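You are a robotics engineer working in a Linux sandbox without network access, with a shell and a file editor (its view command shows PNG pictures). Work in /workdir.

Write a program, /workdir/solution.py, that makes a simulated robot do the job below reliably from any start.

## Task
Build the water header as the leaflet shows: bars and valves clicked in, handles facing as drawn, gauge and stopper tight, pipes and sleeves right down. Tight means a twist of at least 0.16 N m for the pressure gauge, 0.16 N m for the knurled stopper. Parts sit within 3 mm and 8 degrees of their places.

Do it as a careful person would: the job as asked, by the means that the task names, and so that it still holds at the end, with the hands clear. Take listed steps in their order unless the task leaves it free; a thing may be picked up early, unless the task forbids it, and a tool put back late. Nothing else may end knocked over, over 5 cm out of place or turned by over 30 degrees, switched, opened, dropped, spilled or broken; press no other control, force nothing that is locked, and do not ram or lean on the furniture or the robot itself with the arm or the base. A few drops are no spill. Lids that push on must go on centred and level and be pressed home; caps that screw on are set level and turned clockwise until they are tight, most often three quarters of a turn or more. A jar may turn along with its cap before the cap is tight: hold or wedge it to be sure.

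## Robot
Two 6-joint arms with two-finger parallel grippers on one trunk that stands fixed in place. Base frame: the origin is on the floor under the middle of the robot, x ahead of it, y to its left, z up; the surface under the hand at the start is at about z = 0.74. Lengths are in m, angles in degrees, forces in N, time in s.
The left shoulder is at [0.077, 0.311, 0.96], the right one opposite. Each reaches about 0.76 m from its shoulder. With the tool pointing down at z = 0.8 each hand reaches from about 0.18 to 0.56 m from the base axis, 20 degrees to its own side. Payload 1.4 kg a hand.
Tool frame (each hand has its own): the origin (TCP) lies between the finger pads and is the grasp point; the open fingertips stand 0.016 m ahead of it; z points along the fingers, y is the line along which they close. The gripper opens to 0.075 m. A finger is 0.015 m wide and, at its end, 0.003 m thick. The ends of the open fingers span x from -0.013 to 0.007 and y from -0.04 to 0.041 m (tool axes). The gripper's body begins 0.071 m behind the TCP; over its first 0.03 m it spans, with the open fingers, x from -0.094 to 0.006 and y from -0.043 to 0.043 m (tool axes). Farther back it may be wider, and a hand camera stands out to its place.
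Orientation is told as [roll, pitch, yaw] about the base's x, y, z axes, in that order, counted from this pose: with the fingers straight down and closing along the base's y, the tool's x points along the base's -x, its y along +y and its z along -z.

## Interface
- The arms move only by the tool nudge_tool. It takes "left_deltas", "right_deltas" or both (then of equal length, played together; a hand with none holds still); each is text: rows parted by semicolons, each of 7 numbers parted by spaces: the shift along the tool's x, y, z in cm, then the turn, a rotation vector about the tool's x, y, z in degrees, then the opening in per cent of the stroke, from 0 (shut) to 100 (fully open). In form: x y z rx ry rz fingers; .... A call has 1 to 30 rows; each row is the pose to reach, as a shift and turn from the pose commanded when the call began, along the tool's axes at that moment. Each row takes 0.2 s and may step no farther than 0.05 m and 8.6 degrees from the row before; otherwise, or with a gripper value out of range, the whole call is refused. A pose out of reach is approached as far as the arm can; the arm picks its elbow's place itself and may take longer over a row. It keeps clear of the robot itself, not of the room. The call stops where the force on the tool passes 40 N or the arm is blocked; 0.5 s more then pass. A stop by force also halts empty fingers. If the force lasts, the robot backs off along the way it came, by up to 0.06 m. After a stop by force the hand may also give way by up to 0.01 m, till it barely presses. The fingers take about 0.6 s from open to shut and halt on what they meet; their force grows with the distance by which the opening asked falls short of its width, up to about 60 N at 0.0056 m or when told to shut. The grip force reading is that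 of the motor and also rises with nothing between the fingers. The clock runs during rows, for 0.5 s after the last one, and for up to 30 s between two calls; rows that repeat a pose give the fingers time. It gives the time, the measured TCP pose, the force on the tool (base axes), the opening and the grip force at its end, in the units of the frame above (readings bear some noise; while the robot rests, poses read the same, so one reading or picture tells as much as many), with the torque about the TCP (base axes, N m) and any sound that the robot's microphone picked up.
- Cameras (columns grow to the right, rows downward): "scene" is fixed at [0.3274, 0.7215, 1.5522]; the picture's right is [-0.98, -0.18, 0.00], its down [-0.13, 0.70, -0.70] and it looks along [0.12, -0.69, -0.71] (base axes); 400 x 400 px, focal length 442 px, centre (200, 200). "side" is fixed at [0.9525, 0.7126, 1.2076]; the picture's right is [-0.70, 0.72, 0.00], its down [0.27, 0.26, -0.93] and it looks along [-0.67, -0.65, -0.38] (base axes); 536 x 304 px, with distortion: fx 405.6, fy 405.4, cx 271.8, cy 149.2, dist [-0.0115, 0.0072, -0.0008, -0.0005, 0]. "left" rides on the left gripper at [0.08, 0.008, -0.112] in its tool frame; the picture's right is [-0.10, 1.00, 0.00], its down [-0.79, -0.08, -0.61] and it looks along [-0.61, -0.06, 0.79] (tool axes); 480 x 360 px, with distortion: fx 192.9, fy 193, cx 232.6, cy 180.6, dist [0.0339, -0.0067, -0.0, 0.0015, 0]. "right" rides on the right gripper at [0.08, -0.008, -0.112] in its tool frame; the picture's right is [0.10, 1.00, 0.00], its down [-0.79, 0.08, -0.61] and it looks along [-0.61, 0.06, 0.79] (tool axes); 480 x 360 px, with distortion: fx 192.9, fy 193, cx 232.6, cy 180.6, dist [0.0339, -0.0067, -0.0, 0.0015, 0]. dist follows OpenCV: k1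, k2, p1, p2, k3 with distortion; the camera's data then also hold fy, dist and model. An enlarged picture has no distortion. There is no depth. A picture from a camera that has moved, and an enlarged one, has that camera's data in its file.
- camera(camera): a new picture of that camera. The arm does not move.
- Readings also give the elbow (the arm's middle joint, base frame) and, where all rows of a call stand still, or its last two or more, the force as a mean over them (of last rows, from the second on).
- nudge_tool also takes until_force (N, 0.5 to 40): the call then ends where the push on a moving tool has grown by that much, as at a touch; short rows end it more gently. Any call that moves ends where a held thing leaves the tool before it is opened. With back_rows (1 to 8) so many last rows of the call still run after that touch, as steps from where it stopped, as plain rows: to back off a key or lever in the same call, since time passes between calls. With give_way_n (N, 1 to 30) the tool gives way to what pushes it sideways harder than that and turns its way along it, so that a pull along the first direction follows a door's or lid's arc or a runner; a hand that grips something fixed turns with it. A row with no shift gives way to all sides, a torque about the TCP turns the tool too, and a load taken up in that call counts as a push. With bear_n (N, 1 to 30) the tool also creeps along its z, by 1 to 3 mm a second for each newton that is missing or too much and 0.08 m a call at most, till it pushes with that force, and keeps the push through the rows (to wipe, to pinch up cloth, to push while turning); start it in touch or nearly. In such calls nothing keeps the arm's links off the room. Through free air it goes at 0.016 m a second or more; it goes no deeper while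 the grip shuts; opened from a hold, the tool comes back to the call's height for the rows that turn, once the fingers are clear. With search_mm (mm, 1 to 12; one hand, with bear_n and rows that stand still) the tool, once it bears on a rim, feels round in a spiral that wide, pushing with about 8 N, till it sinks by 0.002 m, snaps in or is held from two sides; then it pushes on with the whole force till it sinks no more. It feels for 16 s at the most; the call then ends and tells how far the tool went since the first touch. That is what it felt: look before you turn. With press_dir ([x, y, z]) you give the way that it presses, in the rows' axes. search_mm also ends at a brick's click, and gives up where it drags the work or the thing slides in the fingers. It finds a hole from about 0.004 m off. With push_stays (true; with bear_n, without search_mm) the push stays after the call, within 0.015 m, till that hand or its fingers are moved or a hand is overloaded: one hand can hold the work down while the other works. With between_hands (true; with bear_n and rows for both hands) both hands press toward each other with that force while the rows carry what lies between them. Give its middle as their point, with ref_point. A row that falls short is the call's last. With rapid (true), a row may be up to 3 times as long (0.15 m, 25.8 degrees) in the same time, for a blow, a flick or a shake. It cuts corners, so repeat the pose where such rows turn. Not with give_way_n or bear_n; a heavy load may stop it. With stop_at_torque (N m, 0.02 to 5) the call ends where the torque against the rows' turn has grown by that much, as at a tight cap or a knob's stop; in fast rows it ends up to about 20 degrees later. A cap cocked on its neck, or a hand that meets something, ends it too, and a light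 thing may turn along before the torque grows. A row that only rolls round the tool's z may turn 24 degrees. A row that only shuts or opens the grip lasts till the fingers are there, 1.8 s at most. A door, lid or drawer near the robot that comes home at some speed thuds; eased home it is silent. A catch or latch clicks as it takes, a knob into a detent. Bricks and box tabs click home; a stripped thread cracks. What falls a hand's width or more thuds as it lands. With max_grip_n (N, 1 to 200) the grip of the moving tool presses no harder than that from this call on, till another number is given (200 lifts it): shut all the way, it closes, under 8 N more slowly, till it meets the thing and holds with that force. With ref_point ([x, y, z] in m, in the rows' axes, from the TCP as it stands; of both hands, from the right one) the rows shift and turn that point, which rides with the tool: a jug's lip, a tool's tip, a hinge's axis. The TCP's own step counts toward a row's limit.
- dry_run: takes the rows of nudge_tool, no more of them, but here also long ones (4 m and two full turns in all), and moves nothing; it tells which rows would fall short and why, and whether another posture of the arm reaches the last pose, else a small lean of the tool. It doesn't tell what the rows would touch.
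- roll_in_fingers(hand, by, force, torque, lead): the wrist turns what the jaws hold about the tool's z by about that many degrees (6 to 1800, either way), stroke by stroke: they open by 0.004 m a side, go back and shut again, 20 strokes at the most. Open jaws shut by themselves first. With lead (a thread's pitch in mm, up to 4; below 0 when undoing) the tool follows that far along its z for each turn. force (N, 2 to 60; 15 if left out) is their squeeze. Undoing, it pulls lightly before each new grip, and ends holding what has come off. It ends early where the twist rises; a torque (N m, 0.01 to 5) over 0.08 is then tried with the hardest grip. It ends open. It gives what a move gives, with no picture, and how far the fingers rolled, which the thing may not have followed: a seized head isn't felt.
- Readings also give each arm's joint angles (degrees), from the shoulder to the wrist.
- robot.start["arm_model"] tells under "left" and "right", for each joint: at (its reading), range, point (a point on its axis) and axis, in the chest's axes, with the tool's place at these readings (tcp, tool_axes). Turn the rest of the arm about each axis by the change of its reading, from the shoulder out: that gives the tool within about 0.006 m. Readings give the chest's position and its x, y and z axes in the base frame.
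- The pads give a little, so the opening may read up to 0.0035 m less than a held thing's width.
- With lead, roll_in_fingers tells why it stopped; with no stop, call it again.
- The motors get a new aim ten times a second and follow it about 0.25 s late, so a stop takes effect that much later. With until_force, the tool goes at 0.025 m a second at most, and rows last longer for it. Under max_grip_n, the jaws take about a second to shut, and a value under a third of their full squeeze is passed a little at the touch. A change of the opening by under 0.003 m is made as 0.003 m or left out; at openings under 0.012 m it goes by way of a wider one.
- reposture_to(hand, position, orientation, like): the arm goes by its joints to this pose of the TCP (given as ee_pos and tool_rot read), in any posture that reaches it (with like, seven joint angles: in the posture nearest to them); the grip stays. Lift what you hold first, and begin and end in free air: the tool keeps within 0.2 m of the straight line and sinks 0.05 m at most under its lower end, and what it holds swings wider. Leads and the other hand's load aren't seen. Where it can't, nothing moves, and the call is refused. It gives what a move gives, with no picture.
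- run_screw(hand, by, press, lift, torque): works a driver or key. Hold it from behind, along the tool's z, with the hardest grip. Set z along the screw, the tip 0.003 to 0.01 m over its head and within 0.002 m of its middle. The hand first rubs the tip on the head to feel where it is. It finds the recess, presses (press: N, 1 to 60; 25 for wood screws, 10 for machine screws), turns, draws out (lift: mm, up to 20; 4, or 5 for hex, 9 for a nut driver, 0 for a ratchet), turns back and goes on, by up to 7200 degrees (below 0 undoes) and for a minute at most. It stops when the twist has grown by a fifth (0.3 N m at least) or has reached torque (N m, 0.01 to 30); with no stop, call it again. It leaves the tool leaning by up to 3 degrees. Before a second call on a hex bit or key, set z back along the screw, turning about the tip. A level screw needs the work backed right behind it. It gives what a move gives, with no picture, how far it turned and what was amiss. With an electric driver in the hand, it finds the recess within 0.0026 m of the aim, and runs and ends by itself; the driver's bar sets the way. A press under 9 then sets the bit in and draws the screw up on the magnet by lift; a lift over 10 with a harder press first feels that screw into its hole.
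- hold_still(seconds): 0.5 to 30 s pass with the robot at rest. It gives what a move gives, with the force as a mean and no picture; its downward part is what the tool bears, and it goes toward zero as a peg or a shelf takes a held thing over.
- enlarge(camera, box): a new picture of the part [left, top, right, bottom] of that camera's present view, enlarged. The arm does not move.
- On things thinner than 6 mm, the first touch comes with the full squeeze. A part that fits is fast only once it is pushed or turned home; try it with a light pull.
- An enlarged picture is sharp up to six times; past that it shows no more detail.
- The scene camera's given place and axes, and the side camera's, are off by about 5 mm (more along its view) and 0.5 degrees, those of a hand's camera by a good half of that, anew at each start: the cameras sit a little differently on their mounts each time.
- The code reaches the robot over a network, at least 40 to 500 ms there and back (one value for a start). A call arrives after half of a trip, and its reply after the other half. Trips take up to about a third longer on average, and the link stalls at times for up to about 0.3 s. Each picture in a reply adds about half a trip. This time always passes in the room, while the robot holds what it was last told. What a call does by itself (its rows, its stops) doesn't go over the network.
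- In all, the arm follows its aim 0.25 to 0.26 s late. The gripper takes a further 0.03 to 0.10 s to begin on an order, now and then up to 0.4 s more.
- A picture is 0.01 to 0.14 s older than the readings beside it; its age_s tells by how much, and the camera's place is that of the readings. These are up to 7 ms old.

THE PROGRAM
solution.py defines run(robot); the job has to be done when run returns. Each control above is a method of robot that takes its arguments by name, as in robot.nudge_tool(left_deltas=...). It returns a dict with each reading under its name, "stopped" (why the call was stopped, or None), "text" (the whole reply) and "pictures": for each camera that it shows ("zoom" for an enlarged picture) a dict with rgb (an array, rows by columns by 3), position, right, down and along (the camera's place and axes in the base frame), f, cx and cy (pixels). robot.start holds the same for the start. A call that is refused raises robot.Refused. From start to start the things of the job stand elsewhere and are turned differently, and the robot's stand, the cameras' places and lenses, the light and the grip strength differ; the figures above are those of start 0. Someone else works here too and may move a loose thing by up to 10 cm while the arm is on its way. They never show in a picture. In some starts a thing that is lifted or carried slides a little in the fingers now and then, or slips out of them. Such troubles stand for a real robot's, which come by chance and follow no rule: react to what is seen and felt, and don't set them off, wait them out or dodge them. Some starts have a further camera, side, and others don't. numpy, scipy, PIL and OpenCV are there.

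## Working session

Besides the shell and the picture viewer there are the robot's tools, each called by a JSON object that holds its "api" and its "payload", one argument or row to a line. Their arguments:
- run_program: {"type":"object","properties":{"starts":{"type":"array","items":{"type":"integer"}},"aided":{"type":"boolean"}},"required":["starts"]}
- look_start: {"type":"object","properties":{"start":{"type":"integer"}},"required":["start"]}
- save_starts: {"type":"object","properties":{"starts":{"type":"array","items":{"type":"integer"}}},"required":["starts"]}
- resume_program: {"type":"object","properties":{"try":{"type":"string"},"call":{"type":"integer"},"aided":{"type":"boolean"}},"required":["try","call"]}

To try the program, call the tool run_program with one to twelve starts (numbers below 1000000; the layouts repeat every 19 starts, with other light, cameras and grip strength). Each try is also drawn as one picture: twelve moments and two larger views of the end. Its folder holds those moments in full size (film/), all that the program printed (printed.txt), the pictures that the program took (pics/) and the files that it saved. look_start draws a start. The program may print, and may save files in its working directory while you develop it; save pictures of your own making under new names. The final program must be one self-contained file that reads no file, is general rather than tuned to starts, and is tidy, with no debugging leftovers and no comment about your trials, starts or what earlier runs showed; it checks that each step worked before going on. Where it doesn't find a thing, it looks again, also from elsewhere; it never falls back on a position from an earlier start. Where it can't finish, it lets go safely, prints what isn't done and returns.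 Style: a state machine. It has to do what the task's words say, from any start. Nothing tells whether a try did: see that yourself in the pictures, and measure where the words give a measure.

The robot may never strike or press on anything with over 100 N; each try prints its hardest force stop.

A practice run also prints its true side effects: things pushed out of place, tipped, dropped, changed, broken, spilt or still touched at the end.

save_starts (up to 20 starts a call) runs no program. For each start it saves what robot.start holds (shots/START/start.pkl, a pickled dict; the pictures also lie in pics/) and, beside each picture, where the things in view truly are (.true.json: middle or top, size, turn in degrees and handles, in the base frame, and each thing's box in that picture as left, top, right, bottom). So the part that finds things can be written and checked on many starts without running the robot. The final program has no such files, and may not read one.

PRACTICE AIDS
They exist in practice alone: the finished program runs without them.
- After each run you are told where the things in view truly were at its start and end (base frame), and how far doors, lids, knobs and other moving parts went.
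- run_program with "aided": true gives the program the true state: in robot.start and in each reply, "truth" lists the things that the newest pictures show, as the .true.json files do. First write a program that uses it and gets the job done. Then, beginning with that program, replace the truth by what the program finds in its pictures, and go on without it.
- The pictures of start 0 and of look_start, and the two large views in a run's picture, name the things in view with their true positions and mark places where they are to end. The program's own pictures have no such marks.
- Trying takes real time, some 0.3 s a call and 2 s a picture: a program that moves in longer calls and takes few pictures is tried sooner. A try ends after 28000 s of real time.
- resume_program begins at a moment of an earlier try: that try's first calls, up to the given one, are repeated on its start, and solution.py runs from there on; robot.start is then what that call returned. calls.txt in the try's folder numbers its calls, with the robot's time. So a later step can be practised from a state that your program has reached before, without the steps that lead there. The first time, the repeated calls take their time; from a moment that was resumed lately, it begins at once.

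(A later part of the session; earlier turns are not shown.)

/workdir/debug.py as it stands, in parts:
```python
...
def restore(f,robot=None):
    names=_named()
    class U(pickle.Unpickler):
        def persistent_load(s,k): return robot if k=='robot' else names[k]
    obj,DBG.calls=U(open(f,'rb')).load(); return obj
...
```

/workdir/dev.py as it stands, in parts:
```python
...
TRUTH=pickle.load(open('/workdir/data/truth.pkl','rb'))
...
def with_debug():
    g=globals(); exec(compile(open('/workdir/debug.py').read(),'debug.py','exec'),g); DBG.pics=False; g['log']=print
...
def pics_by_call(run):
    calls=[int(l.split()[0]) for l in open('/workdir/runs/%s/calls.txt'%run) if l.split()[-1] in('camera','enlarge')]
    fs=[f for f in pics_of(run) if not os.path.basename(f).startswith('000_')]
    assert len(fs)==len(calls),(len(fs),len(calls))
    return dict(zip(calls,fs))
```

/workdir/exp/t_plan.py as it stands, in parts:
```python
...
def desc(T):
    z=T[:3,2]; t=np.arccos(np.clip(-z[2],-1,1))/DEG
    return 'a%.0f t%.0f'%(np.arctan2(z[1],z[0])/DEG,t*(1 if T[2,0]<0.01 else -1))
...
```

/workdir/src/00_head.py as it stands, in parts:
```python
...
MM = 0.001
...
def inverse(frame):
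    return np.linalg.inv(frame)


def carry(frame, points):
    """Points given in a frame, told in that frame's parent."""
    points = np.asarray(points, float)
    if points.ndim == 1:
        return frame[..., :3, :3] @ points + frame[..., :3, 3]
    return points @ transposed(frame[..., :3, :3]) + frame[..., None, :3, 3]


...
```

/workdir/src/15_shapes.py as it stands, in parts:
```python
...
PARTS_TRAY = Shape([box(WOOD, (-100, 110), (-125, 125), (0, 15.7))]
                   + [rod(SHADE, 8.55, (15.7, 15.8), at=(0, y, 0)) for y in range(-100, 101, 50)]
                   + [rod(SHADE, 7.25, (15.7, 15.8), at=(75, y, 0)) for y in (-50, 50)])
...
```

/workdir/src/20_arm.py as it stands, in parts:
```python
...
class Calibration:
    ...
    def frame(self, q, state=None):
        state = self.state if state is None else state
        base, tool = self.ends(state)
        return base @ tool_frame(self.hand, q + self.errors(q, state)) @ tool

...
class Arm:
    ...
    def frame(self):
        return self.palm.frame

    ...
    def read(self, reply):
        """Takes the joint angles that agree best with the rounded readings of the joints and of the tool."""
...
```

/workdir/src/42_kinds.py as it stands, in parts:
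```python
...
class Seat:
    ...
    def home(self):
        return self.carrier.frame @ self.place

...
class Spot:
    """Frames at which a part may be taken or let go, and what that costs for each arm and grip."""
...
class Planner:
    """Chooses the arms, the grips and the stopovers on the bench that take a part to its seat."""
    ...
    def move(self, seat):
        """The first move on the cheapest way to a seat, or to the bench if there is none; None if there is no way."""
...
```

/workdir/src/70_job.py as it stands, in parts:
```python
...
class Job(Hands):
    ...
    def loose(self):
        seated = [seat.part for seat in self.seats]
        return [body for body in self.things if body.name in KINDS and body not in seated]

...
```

```bash
cd /workdir; cat src/30_vision.py; cat dev.py
```

```text
# ---------------------------------------------------------------- pictures

def colour_features(rgb):
    """Redness, blueness and brightness on log scales."""
    logs = np.log(np.maximum(rgb, 0) + np.float32(8))
    return np.stack([logs[..., 0] - logs[..., 1], logs[..., 2] - logs[..., 1], logs.mean(-1)], -1)


class View:
    """A picture without distortion, and the pose of the camera on its mount."""

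    def __init__(self, picture, mount=None):
        self.f, self.centre = picture["f"], np.array([picture["cx"], picture["cy"]]) - 0.5
        self.rgb = np.asarray(picture["rgb"], np.float32)
        self.size = np.array(self.rgb.shape[1::-1])
        if "dist" in picture:
            lens, ideal = (np.array([[self.f, 0, self.centre[0]], [0, fy, self.centre[1]], [0, 0, 1]])
                           for fy in (picture["fy"], self.f))
            maps = cv2.initUndistortRectifyMap(lens, np.array(picture["dist"], float), None, ideal,
                                               tuple(self.size), cv2.CV_32FC1)
            self.rgb = cv2.remap(self.rgb, *maps, cv2.INTER_CUBIC, borderMode=cv2.BORDER_REPLICATE)
        self.frame = pose(picture["position"], nearest_turn(np.c_[picture["right"], picture["down"], picture["along"]]))
        self.mount, self.tint, self.blurred, self.hidden = mount, np.zeros(3), {}, None

    @property
    def eye(self):
        return self.frame[:3, 3]

    def project(self, points):
        local = (points - self.eye) @ self.frame[:3, :3]
        depth = np.maximum(local[..., 2], 1e-4)
        return local[..., :2] * (self.f / depth)[..., None] + self.centre, depth

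    def rays(self, pixels):
        flat = (pixels - self.centre) / self.f
        return unit(np.concatenate([flat, np.ones_like(flat[..., :1])], -1)) @ self.frame[:3, :3].T

    def holds(self, pixels, margin=3):
        return ((pixels > margin) & (pixels < self.size - 1 - margin)).all(-1)

    def shows(self, pixels):
        """Whether pixels lie in the picture and aren't hidden by the robot."""
        columns, rows = np.clip(pixels, 0, self.size - 1).astype(int).T
        return self.holds(pixels) & ~self.hidden[rows, columns]

    def sight(self, body):
        """How well a still shows a body: the part of it that is in the picture, times its scale there."""
        pixels, depth = self.project(carry(body.frame, body.shape.swatches[0]))
        return self.shows(pixels).mean() * self.f / norm(body.middle - self.eye)

    def mask(self, solids, margin):
        """The pixels that are covered by the hulls of some sets of points."""
        mask = np.zeros(self.size[::-1], np.uint8)
        for points in solids:
            pixels, depth = self.project(points)
            if (depth > 0.01).sum() > 2:
                hull = cv2.convexHull(np.clip(pixels[depth > 0.01], -5000, 5000).round().astype(np.int32))
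                cv2.fillConvexPoly(mask, hull, 1)
        return cv2.dilate(mask, np.ones((2 * margin + 1,) * 2, np.uint8)) > 0

    def still(self):
        """A copy that no longer rides on the arm."""
        still = copy(self)
        still.mount = None
        return still

    def box_round(self, points):
        """A box of the picture's proportions that holds some points, or None if they aren't in view."""
        pixels = self.project(np.asarray(points))[0]
        if not self.holds(pixels.mean(0), 10):
            return None
        low, high = pixels.min(0) - 8, pixels.max(0) + 8
        half = self.size / 2 * np.clip(((high - low) / self.size).max(), 1 / 5, 0.7)
        middle = np.clip((low + high) / 2, half + 1, self.size - half - 1)
        return [int(n) for n in np.r_[middle - half, middle + half]]

    def sample(self, pixels, blur):
        blur = round(2 * blur) / 2 + 0.2
        if blur not in self.blurred:
            self.blurred[blur] = cv2.GaussianBlur(self.rgb, (0, 0), blur)
        return cv2.remap(self.blurred[blur], pixels.astype(np.float32), None, cv2.INTER_LINEAR,
                         borderMode=cv2.BORDER_REPLICATE)

    def adapt(self, tint):
        """Takes the bench's hue as known, and its brightness from the wood in this picture."""
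        colours = colour_features(self.rgb[::6, ::6]).reshape(-1, 3)
        wooden = norm(colours[:, :2] - tint[:2]) < 0.07
        self.tint = np.r_[tint[:2], np.median(np.r_[colours[wooden, 2] - 0.05, [tint[2]] * 150])]

    def likeness(self, rgb):
        """For each colour, its row in the table LIKENESS."""
        cells = (colour_features(rgb) - self.tint - COLOUR_LOW) / COLOUR_STEP + 0.5
        return np.ravel_multi_index(tuple(np.moveaxis(cells.astype(int), -1, 0)), COLOUR_CELLS, mode="clip")


def nearest_turn(matrix):
    u, _, v = np.linalg.svd(matrix)
    return u @ v


class Outline:
    """The edges that a scene should show in a view, and the evidence across each of them."""

    STEPS = 14

    def __init__(self, view, scene, wanted):
        self.view, self.scene = view, scene
        rows = [np.zeros((0, 8))]
        pixels, depth = view.project(scene.centre)
        shown = view.holds(pixels, -(2 * view.f * scene.reach / depth)[:, None])
        for i in np.nonzero(shown & (scene.crisp > 0) & wanted[scene.owner])[0]:
            rows.append(self.candidates(i))
        rows = np.vstack(rows)
        pixels, depth = view.project(rows[:, :3])
        along = (view.project(rows[:, :3] + 1e-4 * rows[:, 3:6])[0] - pixels) * (depth / view.f / 1e-4)[:, None]
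        keep = view.holds(pixels, 4) & (depth > 0.04) & (norm(along) > 0.3)
        if view.mount is None:
            keep &= view.shows(pixels)
        rows, pixels, depth, along = rows[keep], pixels[keep], depth[keep], along[keep]
        solid, scale = rows[:, 6].astype(int), view.f / depth
        across = unit(along) @ [[0, 1], [-1, 0]]
        side = np.maximum(1.0, 0.6 * MM * scale)
        one, two = (scene.cast(view.eye, view.rays(pixels + s * side[:, None] * across)) for s in (-1, 1))
        front = norm(rows[:, :3] - view.eye) - 2 * MM - 3 * side / scale
        keep = (one[1] == solid) | (two[1] == solid)
        for hit in (one, two):
            keep &= (hit[1] == solid) | (hit[0] > front)
        step = abs(one[0] - two[0]) > 4 * MM + 6 * side / scale
        keep &= (one[2] != two[2]) | step | ((one[3] * two[3]).sum(1) < 0.7)
        self.points, self.pixels, self.across = rows[keep, :3], pixels[keep], across[keep]
        self.solid, self.scale, self.owner = solid[keep], scale[keep], scene.owner[solid[keep]]
        self.materials = np.c_[one[2], two[2]][keep]
        self.own = np.c_[one[1] == solid, two[1] == solid][keep]
        plain = (self.materials[:, 0] == self.materials[:, 1]) & (scene.bore[self.solid] == 0)
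        self.length = (rows[:, 7] * np.minimum(norm(along), 1))[keep] * scene.crisp[self.solid]
        self.length *= np.where(plain, 0.35, 1)
        slope = ((self.pixels - view.centre) * self.across).sum(1) / view.f
        self.pull = (np.c_[self.across, -slope] * self.scale[:, None]) @ view.frame[:3, :3].T

    def candidates(self, i):
        """Rows of point, direction, solid and length for the edges of a solid that face the camera."""
        solid, frame = self.scene.solids[i], self.scene.frame[i]
        eye = (self.view.eye - frame[:3, 3]) @ frame[:3, :3]
        stride = int(np.clip(max(3.5 * norm(eye) / self.view.f, solid.reach / 25) / MM, 2, 9))
        edges = solid.edges[stride // 2::stride]
        sight = eye - edges[:, :3]
        edges = edges[((sight * edges[:, 6:9]).sum(1) > 0) | ((sight * edges[:, 9:]).sum(1) > 0), :6]
        if 0 < solid.radius < norm(eye[:2]):
            count = int(2 * solid.half[2] / (stride * MM))
            levels = np.outer((np.arange(count) - (count - 1) / 2) * stride * MM, Z)
            for sign in (-1, 1):
                angle = np.arctan2(eye[1], eye[0]) + sign * np.arccos(solid.radius / norm(eye[:2]))
                line = levels + solid.radius * np.array([np.cos(angle), np.sin(angle), 0])
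                edges = np.vstack([edges, np.c_[line, np.tile(Z, (count, 1))]])
        return np.c_[carry(frame, edges[:, :3]), edges[:, 3:] @ frame[:3, :3].T,
                     np.tile([i, stride * MM], (len(edges), 1))]

    def measure(self, reach):
        """Looks for edges up to reach (pixels, for each point) to both sides."""
        view, n = self.view, self.STEPS
        self.step = np.clip(reach / (n - 4), np.maximum(0.6, 0.2 * MM * self.scale), None)
        self.evidence = self.offsets = np.zeros((len(self.points), 2 * n - 5))
        if not len(self.points):
            return
        line = self.pixels[:, None] + (np.arange(-n, n + 1) * self.step[:, None])[..., None] * self.across[:, None]
        aside = (self.across @ [[0, 1], [-1, 0]] * np.maximum(1.2, 0.6 * MM * self.scale)[:, None])[:, None]
        lanes = [view.sample(line + s * aside, 0.45 * np.median(self.step) + 0.2) for s in (-1, 0, 1)]
        colours = sum(lanes) / 3
        level = colours[:, 1:-1].mean(-1) + 25
        slope = norm(colours[:, 2:] - colours[:, :-2])
        drift = norm(lanes[2] - lanes[0])[:, 1:-1] * (self.step[:, None] / norm(aside))
        left, middle, right = slope[:, 1:-3], slope[:, 2:-2], slope[:, 3:-1]
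        contrast = (np.maximum(slope - 1.2 * drift, 0) / level)[:, 2:-2]
        peak = (middle >= left) & (middle > right)
        cells = view.likeness(colours)
        before, after = cells[:, :-6], cells[:, 6:]
        first, second = self.materials[:, :1], self.materials[:, 1:]
        floor = np.where(self.own, 0.15, 0.5)
        fits = (np.maximum(LIKENESS[before, first], floor[:, :1]) * np.maximum(LIKENESS[after, second], floor[:, 1:]))
        spills = np.maximum(LIKENESS[after, first] - LIKENESS[after, second],
                            LIKENESS[before, second] - LIKENESS[before, first])
        self.evidence = peak * contrast ** 2 / (contrast ** 2 + 0.07 ** 2) * fits * (1 - 0.7 * np.clip(spills, 0, 1))
        fine = np.clip((left - right) / (2 * (left - 2 * middle + right) - 1e-6), -0.5, 0.5)
        self.offsets = (np.arange(3 - n, n - 2) + fine) * self.step[:, None]

    def match(self, shift, width):
        """For edges shifted by so many pixels: where their evidence lies, and how much there is."""
        weights = self.evidence * np.exp(-0.5 * ((self.offsets - shift[:, None]) / width[:, None]) ** 2)
        sharp = weights ** 2
        best = weights.max(1, initial=0)
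        return (sharp * self.offsets).sum(1) / (sharp.sum(1) + 1e-12), best * 1.25 / (best + 0.25)

    def profile(self, width):
        """Evidence as a function of the shift in steps, widened for a coarse search."""
        n = self.evidence.shape[1]
        kernel = np.exp(-0.5 * ((np.arange(-2, n + 2)[:, None] - np.arange(n)) / width) ** 2)
        kernel[[0, -1]] = 0
        return (self.evidence[:, None] * kernel).max(2, initial=0) * self.length[:, None]


class Fit:
    """Moves the camera mounts and the bodies, as far as their covariances allow, onto the edges seen."""

    def __init__(self, views, bodies, wanted=None):
        self.views, self.bodies = views, bodies
        self.wanted = np.array([wanted is None or b in wanted for b in bodies])
        nodes = [v.mount for v in views] + [b for b, w in zip(bodies, self.wanted) if w and self.in_sight(b)]
        self.nodes = [n for n in dict.fromkeys(nodes) if n is not None and n.cov is not None]
        self.slots = {n: slice(6 * i, 6 * i + 6) for i, n in enumerate(self.nodes)}
        self.prior = np.zeros((6 * len(self.nodes),) * 2)
        for node, slot in self.slots.items():
            self.prior[slot, slot] = np.linalg.inv(node.cov)
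        self.moved = np.zeros(len(self.prior))
        self.cov = np.linalg.inv(self.prior)

    def in_sight(self, body):
        for view in self.views:
            pixel, depth = view.project(body.middle)
            if view.holds(pixel, -1.5 * view.f * body.shape.size / depth):
                return True
        return False

    def run(self, searches=1, rounds=2):
        for i in range(searches):
            self.observe(self.cov * 0.2 ** i, 2.6)
            self.apply(self.settle(self.search(0.45 ** i), (1.6, 1.2)))
        for i in range(rounds):
            self.observe(self.cov, 0)
            self.apply(self.settle(0 * self.moved, (3, 2, 1.5, 1.5) if i == 0 else (2, 1.5, 1.3)))
        return self

    def commit(self):
        """Keeps what was learnt as the bodies' new covariances."""
        for node, slot in self.slots.items():
            node.cov = self.posterior[slot, slot] + 0.02 * (node.cov - self.posterior[slot, slot])
        return self

    def observe(self, cov, sigmas):
        scene = Scene(self.bodies)
        self.outlines = [Outline(view, scene, self.wanted) for view in self.views]
        self.slopes = [self.slope(outline) for outline in self.outlines]
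        for outline, slope in zip(self.outlines, self.slopes):
            outline.measure(sigmas * np.sqrt(np.maximum((slope @ cov * slope).sum(1), 0)))

    def slope(self, outline):
        """How far each edge point moves across itself for each twist of each node."""
        out = np.zeros((len(outline.points), len(self.moved)))
        for node, slot in self.slots.items():
            rides = np.array([b is node or b.holder is node for b in self.bodies], float)
            sign = (rides - (outline.view.mount is node))[outline.owner]
            rows = np.nonzero(sign)[0]
            pull = outline.pull[rows] * sign[rows, None]
            out[rows, slot] = np.c_[pull, np.cross(outline.points[rows] - node.middle, pull)]
        return out

    def search(self, spread):
        """A random search, node by node, for the twists with the most evidence."""
        slope = np.vstack([s / o.step[:, None] for s, o in zip(self.slopes, self.outlines)]).astype(np.float32)
        profiles = [np.vstack([o.profile(width) for o in self.outlines]) for width in (2.0, 1.0)]
        twist, last = 0 * self.moved, profiles[0].shape[1] - 1
        for node, slot in self.slots.items():
            rows = np.nonzero(slope[:, slot].any(1))[0]
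            stride = 1 + len(rows) // 500
            rows = rows[::stride]
            base = slope[rows] @ twist + last / 2 + 0.5
            root, best = np.linalg.cholesky(node.cov) * spread, np.zeros((1, 6))
            for size, count, profile in ((1.1, 700, 0), (0.4, 300, 0), (0.2, 200, 1), (0.1, 200, 1)):
                tries = np.vstack([best, best[RNG.integers(len(best), size=count)]
                                   + size * RNG.normal(size=(count, 6)) @ root.T])
                cells = np.clip(base + tries.astype(np.float32) @ slope[rows, slot].T, 0, last).astype(int)
                gain = profiles[profile][rows, cells].sum(1) * stride / (4 * MM)
                total = tries + self.moved[slot]
                best = tries[np.argsort(0.3 * (total @ self.prior[slot, slot] * total).sum(1) - gain)[:8]]
            twist[slot] = best[0]
        return twist

    def settle(self, twist, widths):
        for width in widths:
            matrix, vector = self.prior.copy(), -self.prior @ self.moved
            found, length = np.zeros((2, len(self.bodies)))
            for outline, slope in zip(self.outlines, self.slopes):
                offset, share = outline.match(slope @ twist, width * outline.step + 0.15 * MM * outline.scale)
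                noise = (0.4 * outline.step) ** 2 + 0.3 ** 2 + (0.2 * MM * outline.scale) ** 2
                outline.offset, outline.share = offset, share
                outline.weight = share * outline.length / (8 * MM) / noise
                matrix += slope.T * outline.weight @ slope
                vector += slope.T @ (outline.weight * offset)
                found += np.bincount(outline.owner, share * outline.length, len(found))
                length += np.bincount(outline.owner, outline.length, len(found))
            twist = np.linalg.solve(matrix, vector)
        self.posterior = np.linalg.inv(matrix)
        for i in np.nonzero(self.wanted)[0]:
            self.bodies[i].seen, self.bodies[i].support = length[i], found[i] / (length[i] + 1e-9)
        return twist

    def apply(self, twist):
        self.moved += twist
        for node, slot in reversed(self.slots.items()):
            motion = twist_about(twist[slot], node.middle)
            riders = [b for b in self.bodies if b.holder is node] + [v for v in self.views if v.mount is node]
            for thing in [node] + riders:
                thing.frame = motion @ thing.frame


"""dev helpers: exec(open('/workdir/dev.py').read())"""
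import glob, json, pickle, os, time, sys
for _f in sorted(glob.glob('/workdir/src/*.py')): exec(compile(open(_f).read(),_f,'exec'))
np.set_printoptions(precision=2,suppress=True,linewidth=170)
def load_pic(f):
    c=json.load(open(f[:-4]+'.json')); c['rgb']=cv2.imread(f)[...,::-1]; return c
def draw(view,bodies,k=1,outline=None,text=''):
    im=cv2.resize(np.clip(view.rgb[...,::-1],0,255).astype('u1'),None,fx=k,fy=k,interpolation=cv2.INTER_CUBIC)
    o=outline or Outline(view,Scene(bodies),np.ones(len(bodies),bool))
    sh=getattr(o,'share',np.ones(len(o.points)))
    for p,s in zip((o.pixels+.5)*k-.5,sh):
        cv2.circle(im,(int(p[0]*16),int(p[1]*16)),10,(0,255,0) if s>.4 else (255,0,255),-1,cv2.LINE_AA,4)
    cv2.putText(im,text,(3,12),0,.42,(255,255,0))
    return im
def sheet(ims,cols,out='/workdir/tmp/m.png'):
    h=max(i.shape[0] for i in ims); w=max(i.shape[1] for i in ims); M=np.zeros((-(-len(ims)//cols)*h,cols*w,3),'u1')
    for k,i in enumerate(ims): r,c=divmod(k,cols); M[r*h:r*h+i.shape[0],c*w:c*w+i.shape[1]]=i
    cv2.imwrite(out,M)
def load_sv(n):
    start,rec=pickle.load(open('/workdir/data/sv/%d.pkl'%n,'rb'))
    for r in rec: r[2]['rgb']=cv2.imdecode(r[2]['rgb'],1)
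    return start,rec
class Replay:
    def __init__(s,start): s.start=start; s.pic=None
    def camera(s,camera): return {'pictures':{camera:s.pic}}
def q_of(a,p): return joint_angles(a.hand,pose(p['position'],nearest_turn(np.c_[p['right'],p['down'],p['along']]))@inverse(CAMERA[a.hand]))
def replay(n,cls=None):
    start,rec=load_sv(n); c=(cls or Cell)(Replay(start)); V={'fingers':[],'survey':[],'leaflet':[],'leafzoom':[]}; q0=[a.q for a in c.arms]
    for a in c.arms: a.take(a.model.joints(leaning(np.array([.27,SHOULDER[a.hand][1]*1.47,1.0]),SHOULDER[a.hand][1]*1.4,0))); a.parked=a.q
    for tag,h,p,w,_ in rec:
        a=c.arms[h=='right']; c.robot.pic=p; a.width=w; a.take(q_of(a,p)); V[tag].append(c.snap(a)); a.take(a.parked)
    for a in c.arms:
        c.learn_tint(a,[v for v in V['survey'] if v.arm is a]); fs=[v for v in V['fingers'] if v.arm is a]
        for v in fs: v.adapt(a.tint)
        c.calibrate_camera(a,fs)
    for v in V['survey']:
        a=v.arm; a.width=v.width; a.take(v.q); c.recall(v)
        v.hidden=v.mask([p for b in a.bodies[:3]+c.other(a).bodies for p in b.corners()],int(v.f/45)); a.take(a.parked)
    return c,V
def yawed(x,y,z,a): return pose([x,y,z],turn(Z*a*DEG))
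def shape_of(n):
    col=RED if('red' in n or 'hot' in n) else BLUE
    return PIPES[col] if 'pipe' in n else SLEEVE if 'sleeve' in n else BARS[col] if 'bar' in n else VALVES[col]
TRUTH=pickle.load(open('/workdir/data/truth.pkl','rb'))
def crops(views,things,body,k=4,n=6,size=160):
    out=[]
    for v in sorted(views,key=lambda v:-v.still().sight(body))[:n]:
        v=v.still(); p,d=v.project(body.middle); r=1.25*body.shape.size*v.f/d+3; s=size/(2*r)
        M=np.array([[s,0,size/2-s*p[0]],[0,s,size/2-s*p[1]]]); im=cv2.warpAffine(np.clip(v.rgb[...,::-1],0,255).astype('u1'),M,(size,size),flags=cv2.INTER_CUBIC)
        B=things+([] if body in things else [body]); o=Outline(v,Scene(B),np.array([b is body for b in B])); o.measure(np.zeros(len(o.points))); sh=o.match(np.zeros(len(o.points)),1.3*o.step+.15*MM*o.scale)[1]
        for q,x in zip(o.pixels@M[:,:2].T+M[:,2],sh): cv2.circle(im,(int(q[0]*16),int(q[1]*16)),12,(0,255,0) if x>.4 else (255,0,255),-1,cv2.LINE_AA,4)
        out.append(np.ascontiguousarray(im[::-1,::-1]))
    while len(out)<n: out.append(np.zeros((size,size,3),'u1'))
    cv2.putText(out[0],'%s %.2f'%(body.name,body.support),(2,10),0,.38,(255,255,255))
    return out
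def with_debug():
    g=globals(); exec(compile(open('/workdir/debug.py').read(),'debug.py','exec'),g); DBG.pics=False; g['log']=print
def pics_of(run): return sorted(glob.glob('/workdir/runs/%s/pics/*.png'%run),key=lambda f:int(os.path.basename(f).split('_')[0]))
def view_of(c,f):
    p=load_pic(f); p['rgb']=np.ascontiguousarray(p['rgb'])
    a=min(c.arms,key=lambda a:norm(SHOULDER[a.hand]-p['position'])) if 'hand' not in p else c.arms[p['hand']=='right']
    c.robot=Replay({}); c.robot.pic=p; a.take(q_of(a,p)); return c.snap(a)
def tune(make,params,cases,steps=(.8,.4,.2)):
    """cases: list of (views, others, frame, cov); coordinate search on the support"""
    params=dict(params)
    def score(p):
        sh=make(**p); tot=[]
        for V,others,F,cov in cases:
            b=Body('x',sh,F,cov); f=Fit(V,others+[b],[b]).run(0,2 if cov is not None else 0)
            if cov is None: f.observe(f.cov,0); f.settle(0*f.moved,(1.3,))
            tot.append(sum((o.length*o.match(np.zeros(len(o.points)),.8*o.step+.1*MM*o.scale)[1]).sum() for o in f.outlines)/b.seen)
        return np.mean(tot)
    best=score(params)
    for st in steps:
        for k in params:
            for sg in (1,-1):
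                while True:
                    p=dict(params); p[k]=round(p[k]+sg*st,2); s=score(p)
                    if s>best: best,params=s,p
                    else: break
        print(round(best,3),params,flush=True)
    return params
def pics_by_call(run):
    calls=[int(l.split()[0]) for l in open('/workdir/runs/%s/calls.txt'%run) if l.split()[-1] in('camera','enlarge')]
    fs=[f for f in pics_of(run) if not os.path.basename(f).startswith('000_')]
    assert len(fs)==len(calls),(len(fs),len(calls))
    return dict(zip(calls,fs))
```

```bash
cd /workdir; ls runs/044_start39/ runs/044_start39/ck | tail -22; ls runs/044_start39/pics | wc -l; cat exp/show_ck.py; cat M; ls exp; ls data
```

```text
1413_FASTEN.pkl
1426_CHECK.pkl
1428_CHOOSE.pkl
1444_ENTER.pkl
1521_FASTEN.pkl
1525_CHECK.pkl
1527_CHOOSE.pkl
1538_ENTER.pkl
1635_FASTEN.pkl
1639_CHECK.pkl
1641_CHOOSE.pkl
1656_ENTER.pkl
1679_FASTEN.pkl
1683_CHECK.pkl
1685_CHOOSE.pkl
1696_ENTER.pkl
1735_FASTEN.pkl
1739_CHECK.pkl
1741_CHOOSE.pkl
1741_INSPECT.pkl
1751_CHOOSE.pkl
1751_SURVEY.pkl
1256
"""show_ck run:call[:i] ... refit and draw"""
exec(open('/workdir/dev.py').read()); with_debug()
ims=[]
for a in sys.argv[1:]:
    run,n,*which=a.split(':'); n=int(n); P=pics_by_call(run)
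    job=restore(sorted(glob.glob('/workdir/runs/%s/ck/%04d_*.pkl'%(run,n)))[0]); views=[]
    for f in [P[k] for k in(n-1,n) if 'zoom' in P.get(k,'')]:
        p=load_pic(f); p['rgb']=np.ascontiguousarray(p['rgb'])
        arm=min(job.arms,key=lambda a:norm(a.eye-p['position']))
        job.robot=Replay({}); job.robot.pic=p; views.append(job.snap(arm))
    for b in job.things:
        if b.name in KINDS: b.loosen(.7,.7,.7,.7)
    f=_fit(job,views,1); f=_fit(job,views,0)
    if job.seat and job.seat.part: print(a,job.seat.name,rel(job.seat,job.seat.part),job.seat.part.support)
    for i,(v,o) in enumerate(zip(views,f.outlines)):
        if not which or str(i) in which: ims.append(np.ascontiguousarray(draw(v,None,1.6,o)[::-1,::-1]))
sheet(ims,2)
#!/usr/bin/env python3
"""M cols scale files... -> tmp/m.png (hand pictures turned upright)"""
import sys,cv2,numpy as np
cols,k=int(sys.argv[1]),float(sys.argv[2]); ims=[]
for f in sys.argv[3:]:
    im=cv2.imread(f)
    if im.shape[:2]==(360,480) or 'zoom' in f or 'fit/' in f: im=im[::-1,::-1]
    im=cv2.resize(im,None,fx=k,fy=k,interpolation=cv2.INTER_AREA if k<1 else cv2.INTER_CUBIC); cv2.putText(im,f.split('/')[-1],(3,12),0,.4,(255,255,0)); ims.append(im)
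h=max(i.shape[0] for i in ims); w=max(i.shape[1] for i in ims); M=np.zeros((-(-len(ims)//cols)*h,cols*w,3),'u1')
for n,i in enumerate(ims): r,c=divmod(n,cols); M[r*h:r*h+i.shape[0],c*w:c*w+i.shape[1]]=i
cv2.imwrite('/workdir/tmp/m.png',M)
base0.py
closeups.py
colour0.py
colour1.py
e1.py
e10.py
e11.py
e12.py
e13.py
e14.py
e15.py
e16.py
e17.py
e18.py
e2.py
e3.py
e4.py
e5.py
e6.py
e7.py
e8.py
e9.py
fingers.py
fingers2.py
ident.py
ident_fit.py
ident_reg.py
ident_reg2.py
measure0.py
measure1.py
measure2.py
r1.py
r2.py
r3.py
s17.py
show_ck.py
sk.py
t_board.py
t_chart.py
t_mock.py
t_mount.py
t_mount2.py
t_mount3.py
t_plan.py
t_tray.py
tilts.py
x1.py
x2.py
close17
col0.npy
id17
id36
rec17.pkl
rec3.pkl
scene0.pkl
scene1.pkl
scene10.pkl
scene11.pkl
scene12.pkl
scene13.pkl
scene14.pkl
scene15.pkl
scene16.pkl
scene17.pkl
scene18.pkl
scene2.pkl
scene3.pkl
scene4.pkl
scene5.pkl
scene6.pkl
scene7.pkl
scene8.pkl
scene9.pkl
sv
truth.pkl
```

```bash
cd /workdir; cat > tmp/a.py <<'E'
exec(open('/workdir/dev.py').read()); with_debug()
P=pics_by_call('044_start39'); print([ (k,os.path.basename(P[k])) for k in P if 1741<k<=1751])
P=pics_by_call('044_start52'); print([ (k,os.path.basename(P[k])) for k in P if 1168<k<=1204])
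E
python tmp/a.py; V=2 ./S 044_start52 1178 1211; ./TR 044_start52 1258 1261; grep -n "out of reach" runs/044_start52/log.txt | cut -c1-600
```

```text
[(1744, '1811_right.png'), (1745, '1812_zoom.png'), (1747, '1814_right.png'), (1748, '1815_zoom.png'), (1750, '1818_right.png'), (1751, '1819_zoom.png')]
[(1171, '1229_right.png'), (1172, '1230_zoom.png'), (1174, '1232_right.png'), (1175, '1233_zoom.png'), (1177, '1236_right.png'), (1178, '1237_zoom.png'), (1182, '1241_right.png'), (1183, '1242_zoom.png'), (1186, '1245_zoom.png'), (1191, '1250_zoom.png'), (1194, '1253_right.png'), (1195, '1254_zoom.png'), (1197, '1256_left.png'), (1198, '1257_zoom.png'), (1199, '1258_zoom.png'), (1201, '1260_zoom.png'), (1202, '1261_zoom.png')]
== 044_start52
  parts sleeve(345 -201 750 t88)29 MISSING []
1178 1543s sleeve(345 -201 750 t88) r c4.2 w19 -79/13>31/75:
  1183 track sleeve sup .93 seen 121 [-.3 .2 .1] mm [-.7 . -.5] deg
  1186 track sleeve sup .93 seen 123 [-.1 .2 -.1] mm [-.2 -.1 .1] deg
  1187 approach off [-.4 .9 . ] mm [ 1.5 .7 -. ] deg part moved [ . -.8 .2] mm [-1.9 -. .4] deg
  1189 clasp width 18.2 want 19.1
  1191 track sleeve sup .87 seen 123 in hand [1.8 . .2] mm [-. 1.3 . ] deg E@1191
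  1195 track sleeve sup .36 seen 130 in hand [-3.1 .4 -2.5] mm [ .1 5.7 -.4] deg
  1199 s.45/.88 (1.7 -.3 d-35.3 r-6.4 4.1 .0) L-.93 -2.66
  1202 s.29/.77 (.1 .4 d-11.4 r1.6 -.6 .0) L-.24 -.52
1202 1582s r1773 *** SETBACK the sleeve doesn't show where it should
1202 1582s r1773 RECOVER
1211 1606s r1796 SURVEY
  File "solution.py", line 2934, in run
    while job.state is not State.DONE and not (DBG.stop and DBG.stop(job)): job.step()
                                                                            ~~~~~~~~^^
  File "solution.py", line 2927, in _dstep
    _step(self)
    ~~~~~^^^^^^
  File "solution.py", line 2590, in step
    self.state = getattr(self, "on_" + self.state.name.lower())()
                 ~~~~~~~~~~~~~~~~~~~~~~~~~~~~~~~~~~~~~~~~~~~~~~^^
  File "solution.py", line 2674, in on_survey
    self.find_furniture(views)
    ~~~~~~~~~~~~~~~~~~~^^^^^^^
  File "solution.py", line 2149, in find_furniture
    body.shape = PIPE_TRAY if shape is FULL_PIPE_TRAY else shape
    ^^^^^^^^^^
AttributeError: 'NoneType' object has no attribute 'shape' and no __dict__ for setting new attributes

1260 l follo pk                               |mv -35.88 21.51 -20.04 17.18 -58.13 -39.64 |lag -3.3  3.1 -2.4  2.1 -5.9 -3.8 left hand out of reach, approached as far as the arm can: ro left joints allow a turn about the tool's z of: [0.0, -130.0
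584:[1260 1702s r1880]    call nudge_tool left {} F [-1.6, 8.7, 0.9] w 0.0343 | left hand out of reach, approached as far as the arm can: row 19 (row 19: the arm would meet the robot's body; short by 0.005 m and 3.0 degrees)
```

```bash
cd /workdir; p=runs/044_start39/pics; q=runs/044_start52/pics; ./M 3 0.9 $p/1812_zoom.png $p/1815_zoom.png $p/1819_zoom.png $q/1250_zoom.png $q/1254_zoom.png $q/1257_zoom.png $q/1258_zoom.png $q/1260_zoom.png $q/1261_zoom.png
```

```text
(no output)
```

View /workdir/tmp/m.png

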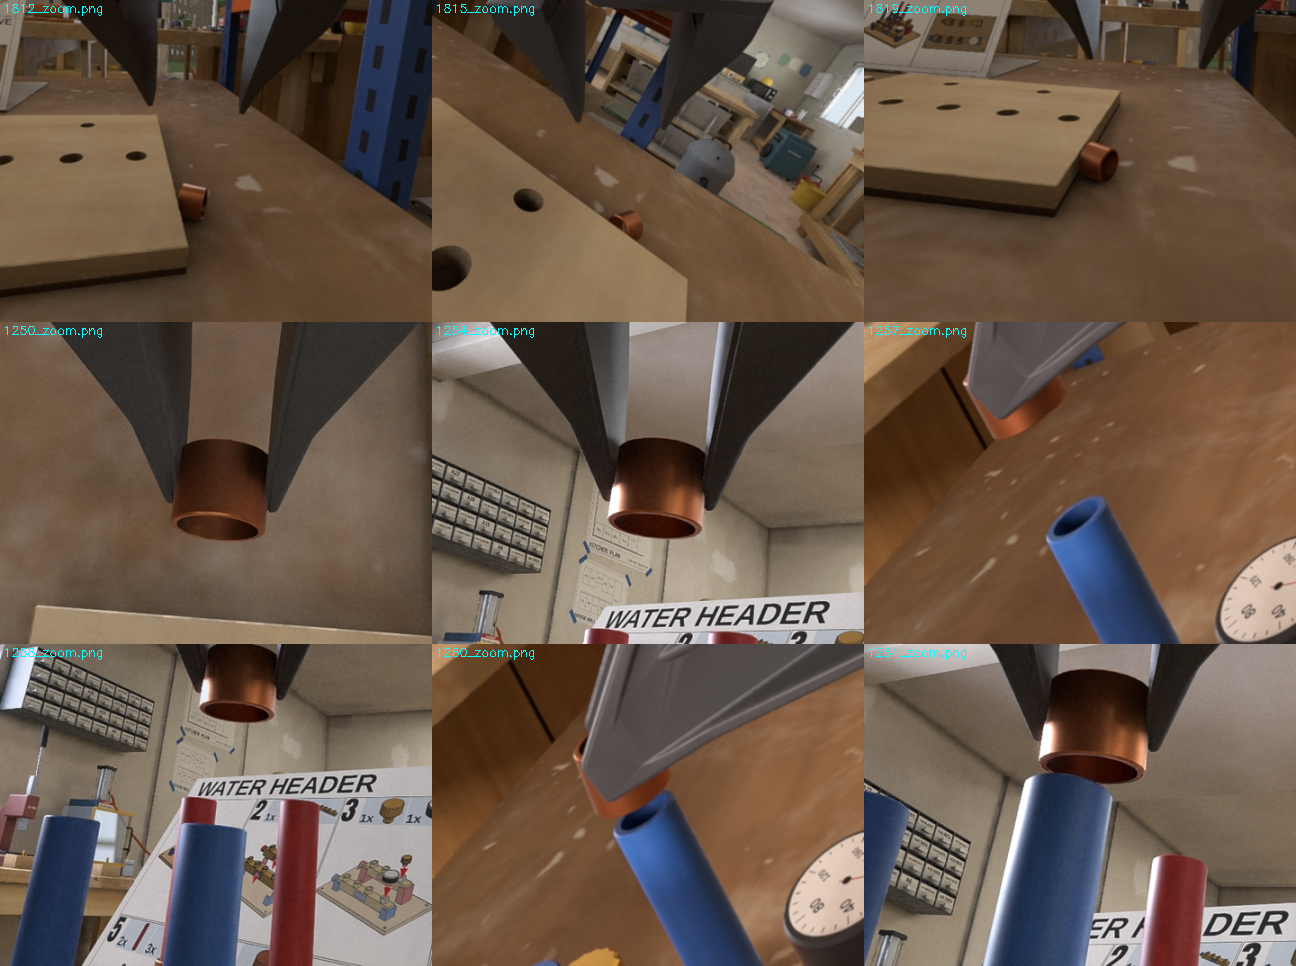

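```bash
cd /workdir; cat > tmp/a.py <<'E'
exec(open('/workdir/dev.py').read()); with_debug()
j=restore('/workdir/runs/044_start39/ck/1751_CHOOSE.pkl')
s=j.loose[0]; tray=[b for b in j.things if b.shape is PARTS_TRAY][0]
print(s.frame, tray.frame, np.sqrt(np.diag(tray.cov))/MM)
L=inverse(tray.frame)@s.frame; print(L[:3,3]/MM, L[:3,2], carry(L,s.shape.hull).max(0)/MM,carry(L,s.shape.hull).min(0)/MM)
p=Planner(j,s,[]); st=Spot(p,s.frame@p.kind.twins,exact=True); print(np.isfinite(st.table).sum(), st.table.min())
st2=Spot(p,s.frame@p.kind.twins,exact=False); print(np.isfinite(st2.table).sum(), st2.table.min())
g=p.kind.grips; print(len(g[0]))
for r,c in np.argwhere(np.isfinite(st.table))[:30]:
    side,i=divmod(c,len(g[0])); print(r,side,round(st.table[r,c],1),desc(st.frames[r]@g[0][i]),g[2][i], desc(g[0][i]))
seat=[x for x in j.seats if not x.done][0]; print(seat.name,seat.home[:3,3]); print(p.move(seat))
print(TRUTH[1] if 1 in TRUTH else list(TRUTH)[:3])
E
python tmp/a.py
```

```text
[[-0.79  0.42  0.44  0.44]
 [ 0.39 -0.21  0.9  -0.42]
 [ 0.47  0.88  0.    0.75]
 [ 0.    0.    0.    1.  ]] [[ 1.   -0.    0.    0.5 ]
 [ 0.    1.    0.   -0.27]
 [-0.   -0.    1.    0.74]
 [ 0.    0.    0.    1.  ]] [0.09 0.11 0.03 0.36 0.33 0.85]
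[ -60.16 -143.05    9.35] [0.45 0.9  0.  ] [ -44.71 -124.75   18.79] [ -68.69 -147.27   -0.2 ]
0 inf
270 1.782375995232761
153
sleeve [0.46 0.02 0.84]
None
[{'name': 'blue pipe stub', 'centre': [0.575, 0.45, 0.796], 'size': [0.016, 0.016, 0.08], 'yaw': -90.0, 'tilt': 0, 'foot_top_z': [0.756, 0.836]}, {'name': 'copper sleeve', 'centre': [0.444, -0.407, 0.749], 'size': [0.02, 0.02, 0.016], 'yaw': -28.0, 'tilt': 90, 'foot_top_z': [0.737, 0.761]}, {'name': 'blue pipe stub', 'centre': [0.575, 0.4, 0.796], 'size': [0.016, 0.016, 0.08], 'yaw': -90.0, 'tilt': 0, 'foot_top_z': [0.756, 0.836]}, {'name': 'copper sleeve', 'centre': [0.425, -0.32, 0.764], 'size': [0.02, 0.02, 0.016], 'yaw': -90.0, 'tilt': 0, 'foot_top_z': [0.756, 0.772]}, {'name': 'blue pipe stub', 'centre': [0.575, 0.35, 0.796], 'size': [0.016, 0.016, 0.08], 'yaw': -90.0, 'tilt': 0, 'foot_top_z': [0.756, 0.836]}, {'name': 'copper sleeve', 'centre': [0.425, -0.27, 0.764], 'size': [0.02, 0.02, 0.016], 'yaw': -90.0, 'tilt': 0, 'foot_top_z': [0.756, 0.772]}, {'name': 'red pipe stub', 'centre': [0.575, 0.3, 0.796], 'size': [0.016, 0.016, 0.08], 'yaw': -90.0, 'tilt': 0, 'foot_top_z': [0.756, 0.836]}, {'name': 'copper sleeve', 'centre': [0.425, -0.22, 0.764], 'size': [0.02, 0.02, 0.016], 'yaw': -90.0, 'tilt': 0, 'foot_top_z': [0.756, 0.772]}, {'name': 'red pipe stub', 'centre': [0.575, 0.25, 0.796], 'size': [0.016, 0.016, 0.08], 'yaw': -90.0, 'tilt': 0, 'foot_top_z': [0.756, 0.836]}, {'name': 'copper sleeve', 'centre': [0.468, -0.128, 0.748], 'size': [0.02, 0.02, 0.016], 'yaw': 88.0, 'tilt': 0, 'foot_top_z': [0.74, 0.756]}, {'name': 'cold water bar', 'centre': [0.352, 0.253, 0.754], 'size': [0.246, 0.028, 0.042], 'yaw': 113.0, 'tilt': 90, 'foot_top_z': [0.74, 0.768]}, {'name': 'blue handled valve', 'centre': [0.494, -0.17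, 0.778], 'size': [0.029, 0.036, 0.068], 'yaw': -90.0, 'tilt': 0, 'foot_top_z': [0.744, 0.812]}, {'name': 'blue handled valve', 'centre': [0.494, -0.22, 0.778], 'size': [0.029, 0.036, 0.068], 'yaw': -90.0, 'tilt': 0, 'foot_top_z': [0.744, 0.812]}, {'name': 'blue handled valve', 'centre': [0.494, -0.27, 0.778], 'size': [0.029, 0.036, 0.068], 'yaw': -90.0, 'tilt': 0, 'foot_top_z': [0.744, 0.812]}, {'name': 'hot water bar', 'centre': [0.497, 0.174, 0.768], 'size': [0.196, 0.028, 0.042], 'yaw': 105.0, 'tilt': 90, 'foot_top_z': [0.751, 0.786]}, {'name': 'red handled valve', 'centre': [0.494, -0.32, 0.778], 'size': [0.029, 0.036, 0.068], 'yaw': -90.0, 'tilt': 0, 'foot_top_z': [0.744, 0.812]}]
```

```bash
cd /workdir; cat exp/t_plan.py; cat exp/t_chart.py; cat exp/t_mock.py | head -70; cat build.py ed.py
```

```text
exec(open('/workdir/dev.py').read())
def desc(T):
    z=T[:3,2]; t=np.arccos(np.clip(-z[2],-1,1))/DEG
    return 'a%.0f t%.0f'%(np.arctan2(z[1],z[0])/DEG,t*(1 if T[2,0]<0.01 else -1))
def scene(n):
    start,_=pickle.load(open('/workdir/data/sv/%d.pkl'%n,'rb')); c=Chart(Replay(start)); S=pickle.load(open('/workdir/data/scene%d.pkl'%n,'rb'))
    shapes=[BOARD,RACK,LEAFLET,PIPE_TRAY,PARTS_TRAY]
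    for i,(name,F) in enumerate(S[2:]):
        b=Body(name,shapes[i] if i<5 else KINDS[name].shape,F); c.things.append(b)
        if i>=5:
            if b.shape.reversible and F[2,2]<0: b.frame=F=F@KINDS[name].twins[24]
            if F[2,2]>.96 and b.shape.round: b.frame=turned(F,turn_vector(turn_onto(F[:3,2],Z)),b.middle)
            if 'bar' not in name and (F[2,2]<.5 or b.shape.reversible) and b.middle[2]<.762+(F[2,2]>.96): b.frame=Ground(c.things[:7]).rested(b.shape,b.frame[None])[0]
    c.board=c.things[2]; return c
def job(n):
    c=scene(n); seats=leaflet(c.board); used=[]; out=[]; t0=time.time()
    for seat in seats:
        if seat.carrier is None: continue
        parts=[b for b in c.things if b.name==seat.name and b not in used]; best=None
        for p in sorted(parts,key=lambda b:(b.frame[2,2]<.9,b.middle[0]+abs(b.middle[1]))):
            best=Planner(c,p,[]).move(seat)
            if best: break
        if not best: out.append('%s NONE(%d)'%(seat.name,len(parts))); 
        else:
            s='%s %.0f:'%(seat.name[:1]+seat.name.split()[-1][:2],best.cost)
            for k in range(5):
                m=best; s+=' %s%.0f[%s>%s%s]'%(m.arm.hand[0],m.width*1e3,desc(m.start@m.grip),desc(m.end@m.grip),'_' if m.end[2,2]<.5 else '~' if m.end[2,2]<.98 else '')
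                if m.stand is None: break
                p.frame=m.stand; best=Planner(c,p,[]).move(seat)
                if not best: s+=' LOST'; break
            if VERB or k>(seat.stage==1) or m.cost>9: out.append(s)
        if parts: p.frame=seat.home; seat.part=p; used.append(p)
    print(n,'%.0fs'%(time.time()-t0),' | '.join(out),flush=True)
VERB=len(sys.argv)==2
if __name__=='__main__':
    for n in map(int,sys.argv[1:]): job(n)
exec(open('/workdir/dev.py').read())
def compare(c,n):
    from scipy.optimize import linear_sum_assignment
    pairs=[]
    for shape in {shape_of(t['name']) for t in TRUTH[n]}:
        T=[t for t in TRUTH[n] if shape_of(t['name']) is shape]; B=[b for b in c.things if b.shape is shape]
        if not B: continue
        D=np.minimum(norm(np.array([t['centre'] for t in T])[:,None]-np.array([b.middle for b in B])),.06)
        pairs+=[(T[i],B[j]) for i,j in zip(*linear_sum_assignment(D))]
    A=np.array([t['centre'] for t,b in pairs]); P=np.array([b.middle for t,b in pairs]); w=norm(A-P)<.04
    for it in range(4):
        a=(A[:,0]+1j*A[:,1]); p=P[:,0]+1j*P[:,1]; r=((a-a[w].mean())*np.conj(p-p[w].mean()))[w].sum(); r/=abs(r); e=(p-p[w].mean())*r+a[w].mean()-a; w=abs(e)<max(.003,2*np.median(abs(e)))
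    bad=[]
    for (t,b),x,dz in zip(pairs,e,(P-A)[:,2]):
        tilt=angle_between(b.frame[:3,2],Z)/DEG
        if b.shape.reversible: tilt=min(tilt,180-tilt)
        tt=min(t['tilt'],180-t['tilt']) if b.shape.reversible else t['tilt']
        if abs(x)>.003 or abs(dz)>.003 or abs(tilt-tt)>(14 if b.shape is SLEEVE else 6): bad.append('%s e%.0f dz%.0f tilt %.0f/%.0f q%.2f'%(b.name,abs(x)*1e3,dz*1e3,tilt,t['tilt'],b.quality))
    c.to_true=lambda q:((q[0]+1j*q[1])-p[w].mean())*r+a[w].mean()
    return ' '.join('%s%.0f'%(b.name.split()[-1][:2],100*b.quality) for b in c.things[7:])+'\n%d      MISSING %s '%(n,c.missing())+'; '.join(bad)
def chart(n):
    c,V=replay(n,Chart); S=V['survey']; T=[time.time()]
    c.find_board([S[0],S[9]])
    c.review([S[i+9*k] for i in (0,1,8,6,3,2,7) for k in (0,1)],2); T.append(time.time())
    c.find_furniture(S); T.append(time.time())
    c.review(S,2); T.append(time.time())
    c.find_parts(S,c.region()); T.append(time.time())
    print(n,round(T[-1]-T[0]),compare(c,n),flush=True)
    pickle.dump([(b.name,b.frame) for b in c.things],open('/workdir/data/scene%d.pkl'%n,'wb'))
    return c,S
if __name__=='__main__':
    for n in map(int,sys.argv[1:]): chart(n)
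"""offline smoke test of the state machine: ideal arms, no vision"""
src=open('/workdir/exp/t_plan.py').read(); exec(src[:src.index('def job(n)')]); with_debug(); os.chdir('/workdir/tmp')
checkpoint=lambda *a:None
class Mock:
    class Refused(Exception): pass
    def __init__(s,start):
        s.q={h:Arm(h,start).q for h in HANDS}; s.cmd={h:tool_frame(h,s.q[h]) for h in HANDS}; s.w={h:.075 for h in HANDS}; s.t=0; s.start=s.reply(); s.strokes=0
    def reply(s,text=''):
        r={'stopped':None,'text':text,'time_s':s.t}
        for h in HANDS:
            q=s.q[h]; T=tool_frame(h,q); side=-1 if h=='left' else 1
            r[h+'_joint angles']=np.insert(q/DEG*[side,1,1,1,side,side]+[0,0,0,0,90,0],2,0); r[h+'_ee_pos']=T[:3,3]
            r[h+'_tool_rot']=Rotation.from_matrix(T[:3,:3]@DOWN).as_euler('xyz',degrees=True); r[h+'_gripper_width']=s.w[h]; r[h+'_ft_force']=[0,0,0]
            r[h+'_torque']=[0,0,.1+.3*(getattr(s,'strokes',0)%8>5 and J.state is State.FASTEN)]
        return r
    def nudge_tool(s,left_deltas=None,right_deltas=None,**k):
        h='left' if left_deltas else 'right'; rows=np.array([r.split() for r in (left_deltas or right_deltas).split(';')],float); T0=s.cmd[h]; s.t+=.2*len(rows)+.7
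        assert np.isfinite(rows).all() and len(rows)<=30
        for r in rows:
            s.cmd[h]=T0@pose(r[:3]/100,turn(r[3:6]*DEG)); a=joint_angles(h,s.cmd[h]); s.q[h]=np.clip(s.q[h],a-DRAG,a+DRAG)
        if rows[-1,6]==0 and s.w[h]>J.move.width and J.state is State.FASTEN: s.strokes+=1
        s.w[h]=rows[-1,6]*.00075 or J.move.width-.0015
        return s.reply('heard: snap' if J.state is State.FASTEN else '')
    def reposture_to(s,hand,**k): s.cmd[hand]=tool_frame(hand,s.q[hand]); return s.reply()
def ffit(s,views,*a,**k):
    for b in s.things: b.support,b.seen=(.8,.2) if RNG.random()>FAIL else (.1,.2)
    if s.state is State.ENTER and s.seat.depth(s.move.part)>-.004 and s.seat.depth(s.move.part)<.012: s.move.part.frame=s.seat.target(s.move.part,.005)
    if s.state is State.CHECK: s.seat.part.frame=s.seat.target(s.seat.part,s.seat.fitting.depth)
Cell.fit=ffit; Cell.snap=lambda s,a,b=None:None; Cell.zoom=lambda s,a,p:np.vstack(p).mean()
def ffind(s,views,region):
    for b in ALL:
        if b not in s.things: s.things.append(b)
Chart.find_parts=ffind
def fsurvey(s):
    for a in s.arms: s.park(a)
    return State.CHOOSE
Job.on_survey=fsurvey
FAIL=float(os.environ.get('FAIL',0)); out=[]; log=lambda *a:out.append(' '.join(map(str,a)))
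for n in map(int,sys.argv[1:]):
    c=scene(n); m=Mock(c.robot.start); J=Job(m); J.things=c.things; J.board=c.board; J.seats=leaflet(c.board); J.state=State.CHOOSE; ALL=list(J.things); t0=time.time(); out.clear()
    for b in J.things[7:]: b.cov=doubt(1,1,1,1); b.quality=.5
    try:
        while J.state is not State.DONE: J.step()
    except Exception: print(traceback.format_exc(),'\n'.join(out[-5:]))
    open('mock%d.txt'%n,'w').write('\n'.join(out))
    print(n,'done',sum(s.done for s in J.seats),'setbacks',J.setbacks,'sim %.0f real %.0f'%(m.t,time.time()-t0),flush=True)
"""build.py [extra.py ...] -> solution.py = src/*.py (+ debug + extras)"""
import sys, glob
parts=[open(f).read().rstrip('\n') for f in sorted(glob.glob('/workdir/src/*.py'))]
if len(sys.argv)>1:
    parts.append(open('/workdir/debug.py').read())
    parts+=[open(f).read() for f in sys.argv[1:] if f!='-']
s='\n\n\n'.join(parts)+'\n'
compile(s,'solution.py','exec'); open('/workdir/solution.py','w').write(s); print(len(s.splitlines()),'lines')
def sub(f,a,b,n=1):
    f='/workdir/'+f; s=open(f).read(); assert a in s,(f,a); open(f,'w').write(s.replace(a,b) if n==0 else s.replace(a,b,n))
def between(f,a,b,new):
    f='/workdir/'+f; s=open(f).read(); i=s.index(a); j=s.index(b,i+1) if b else len(s); open(f,'w').write(s[:i]+new+s[j:])
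```

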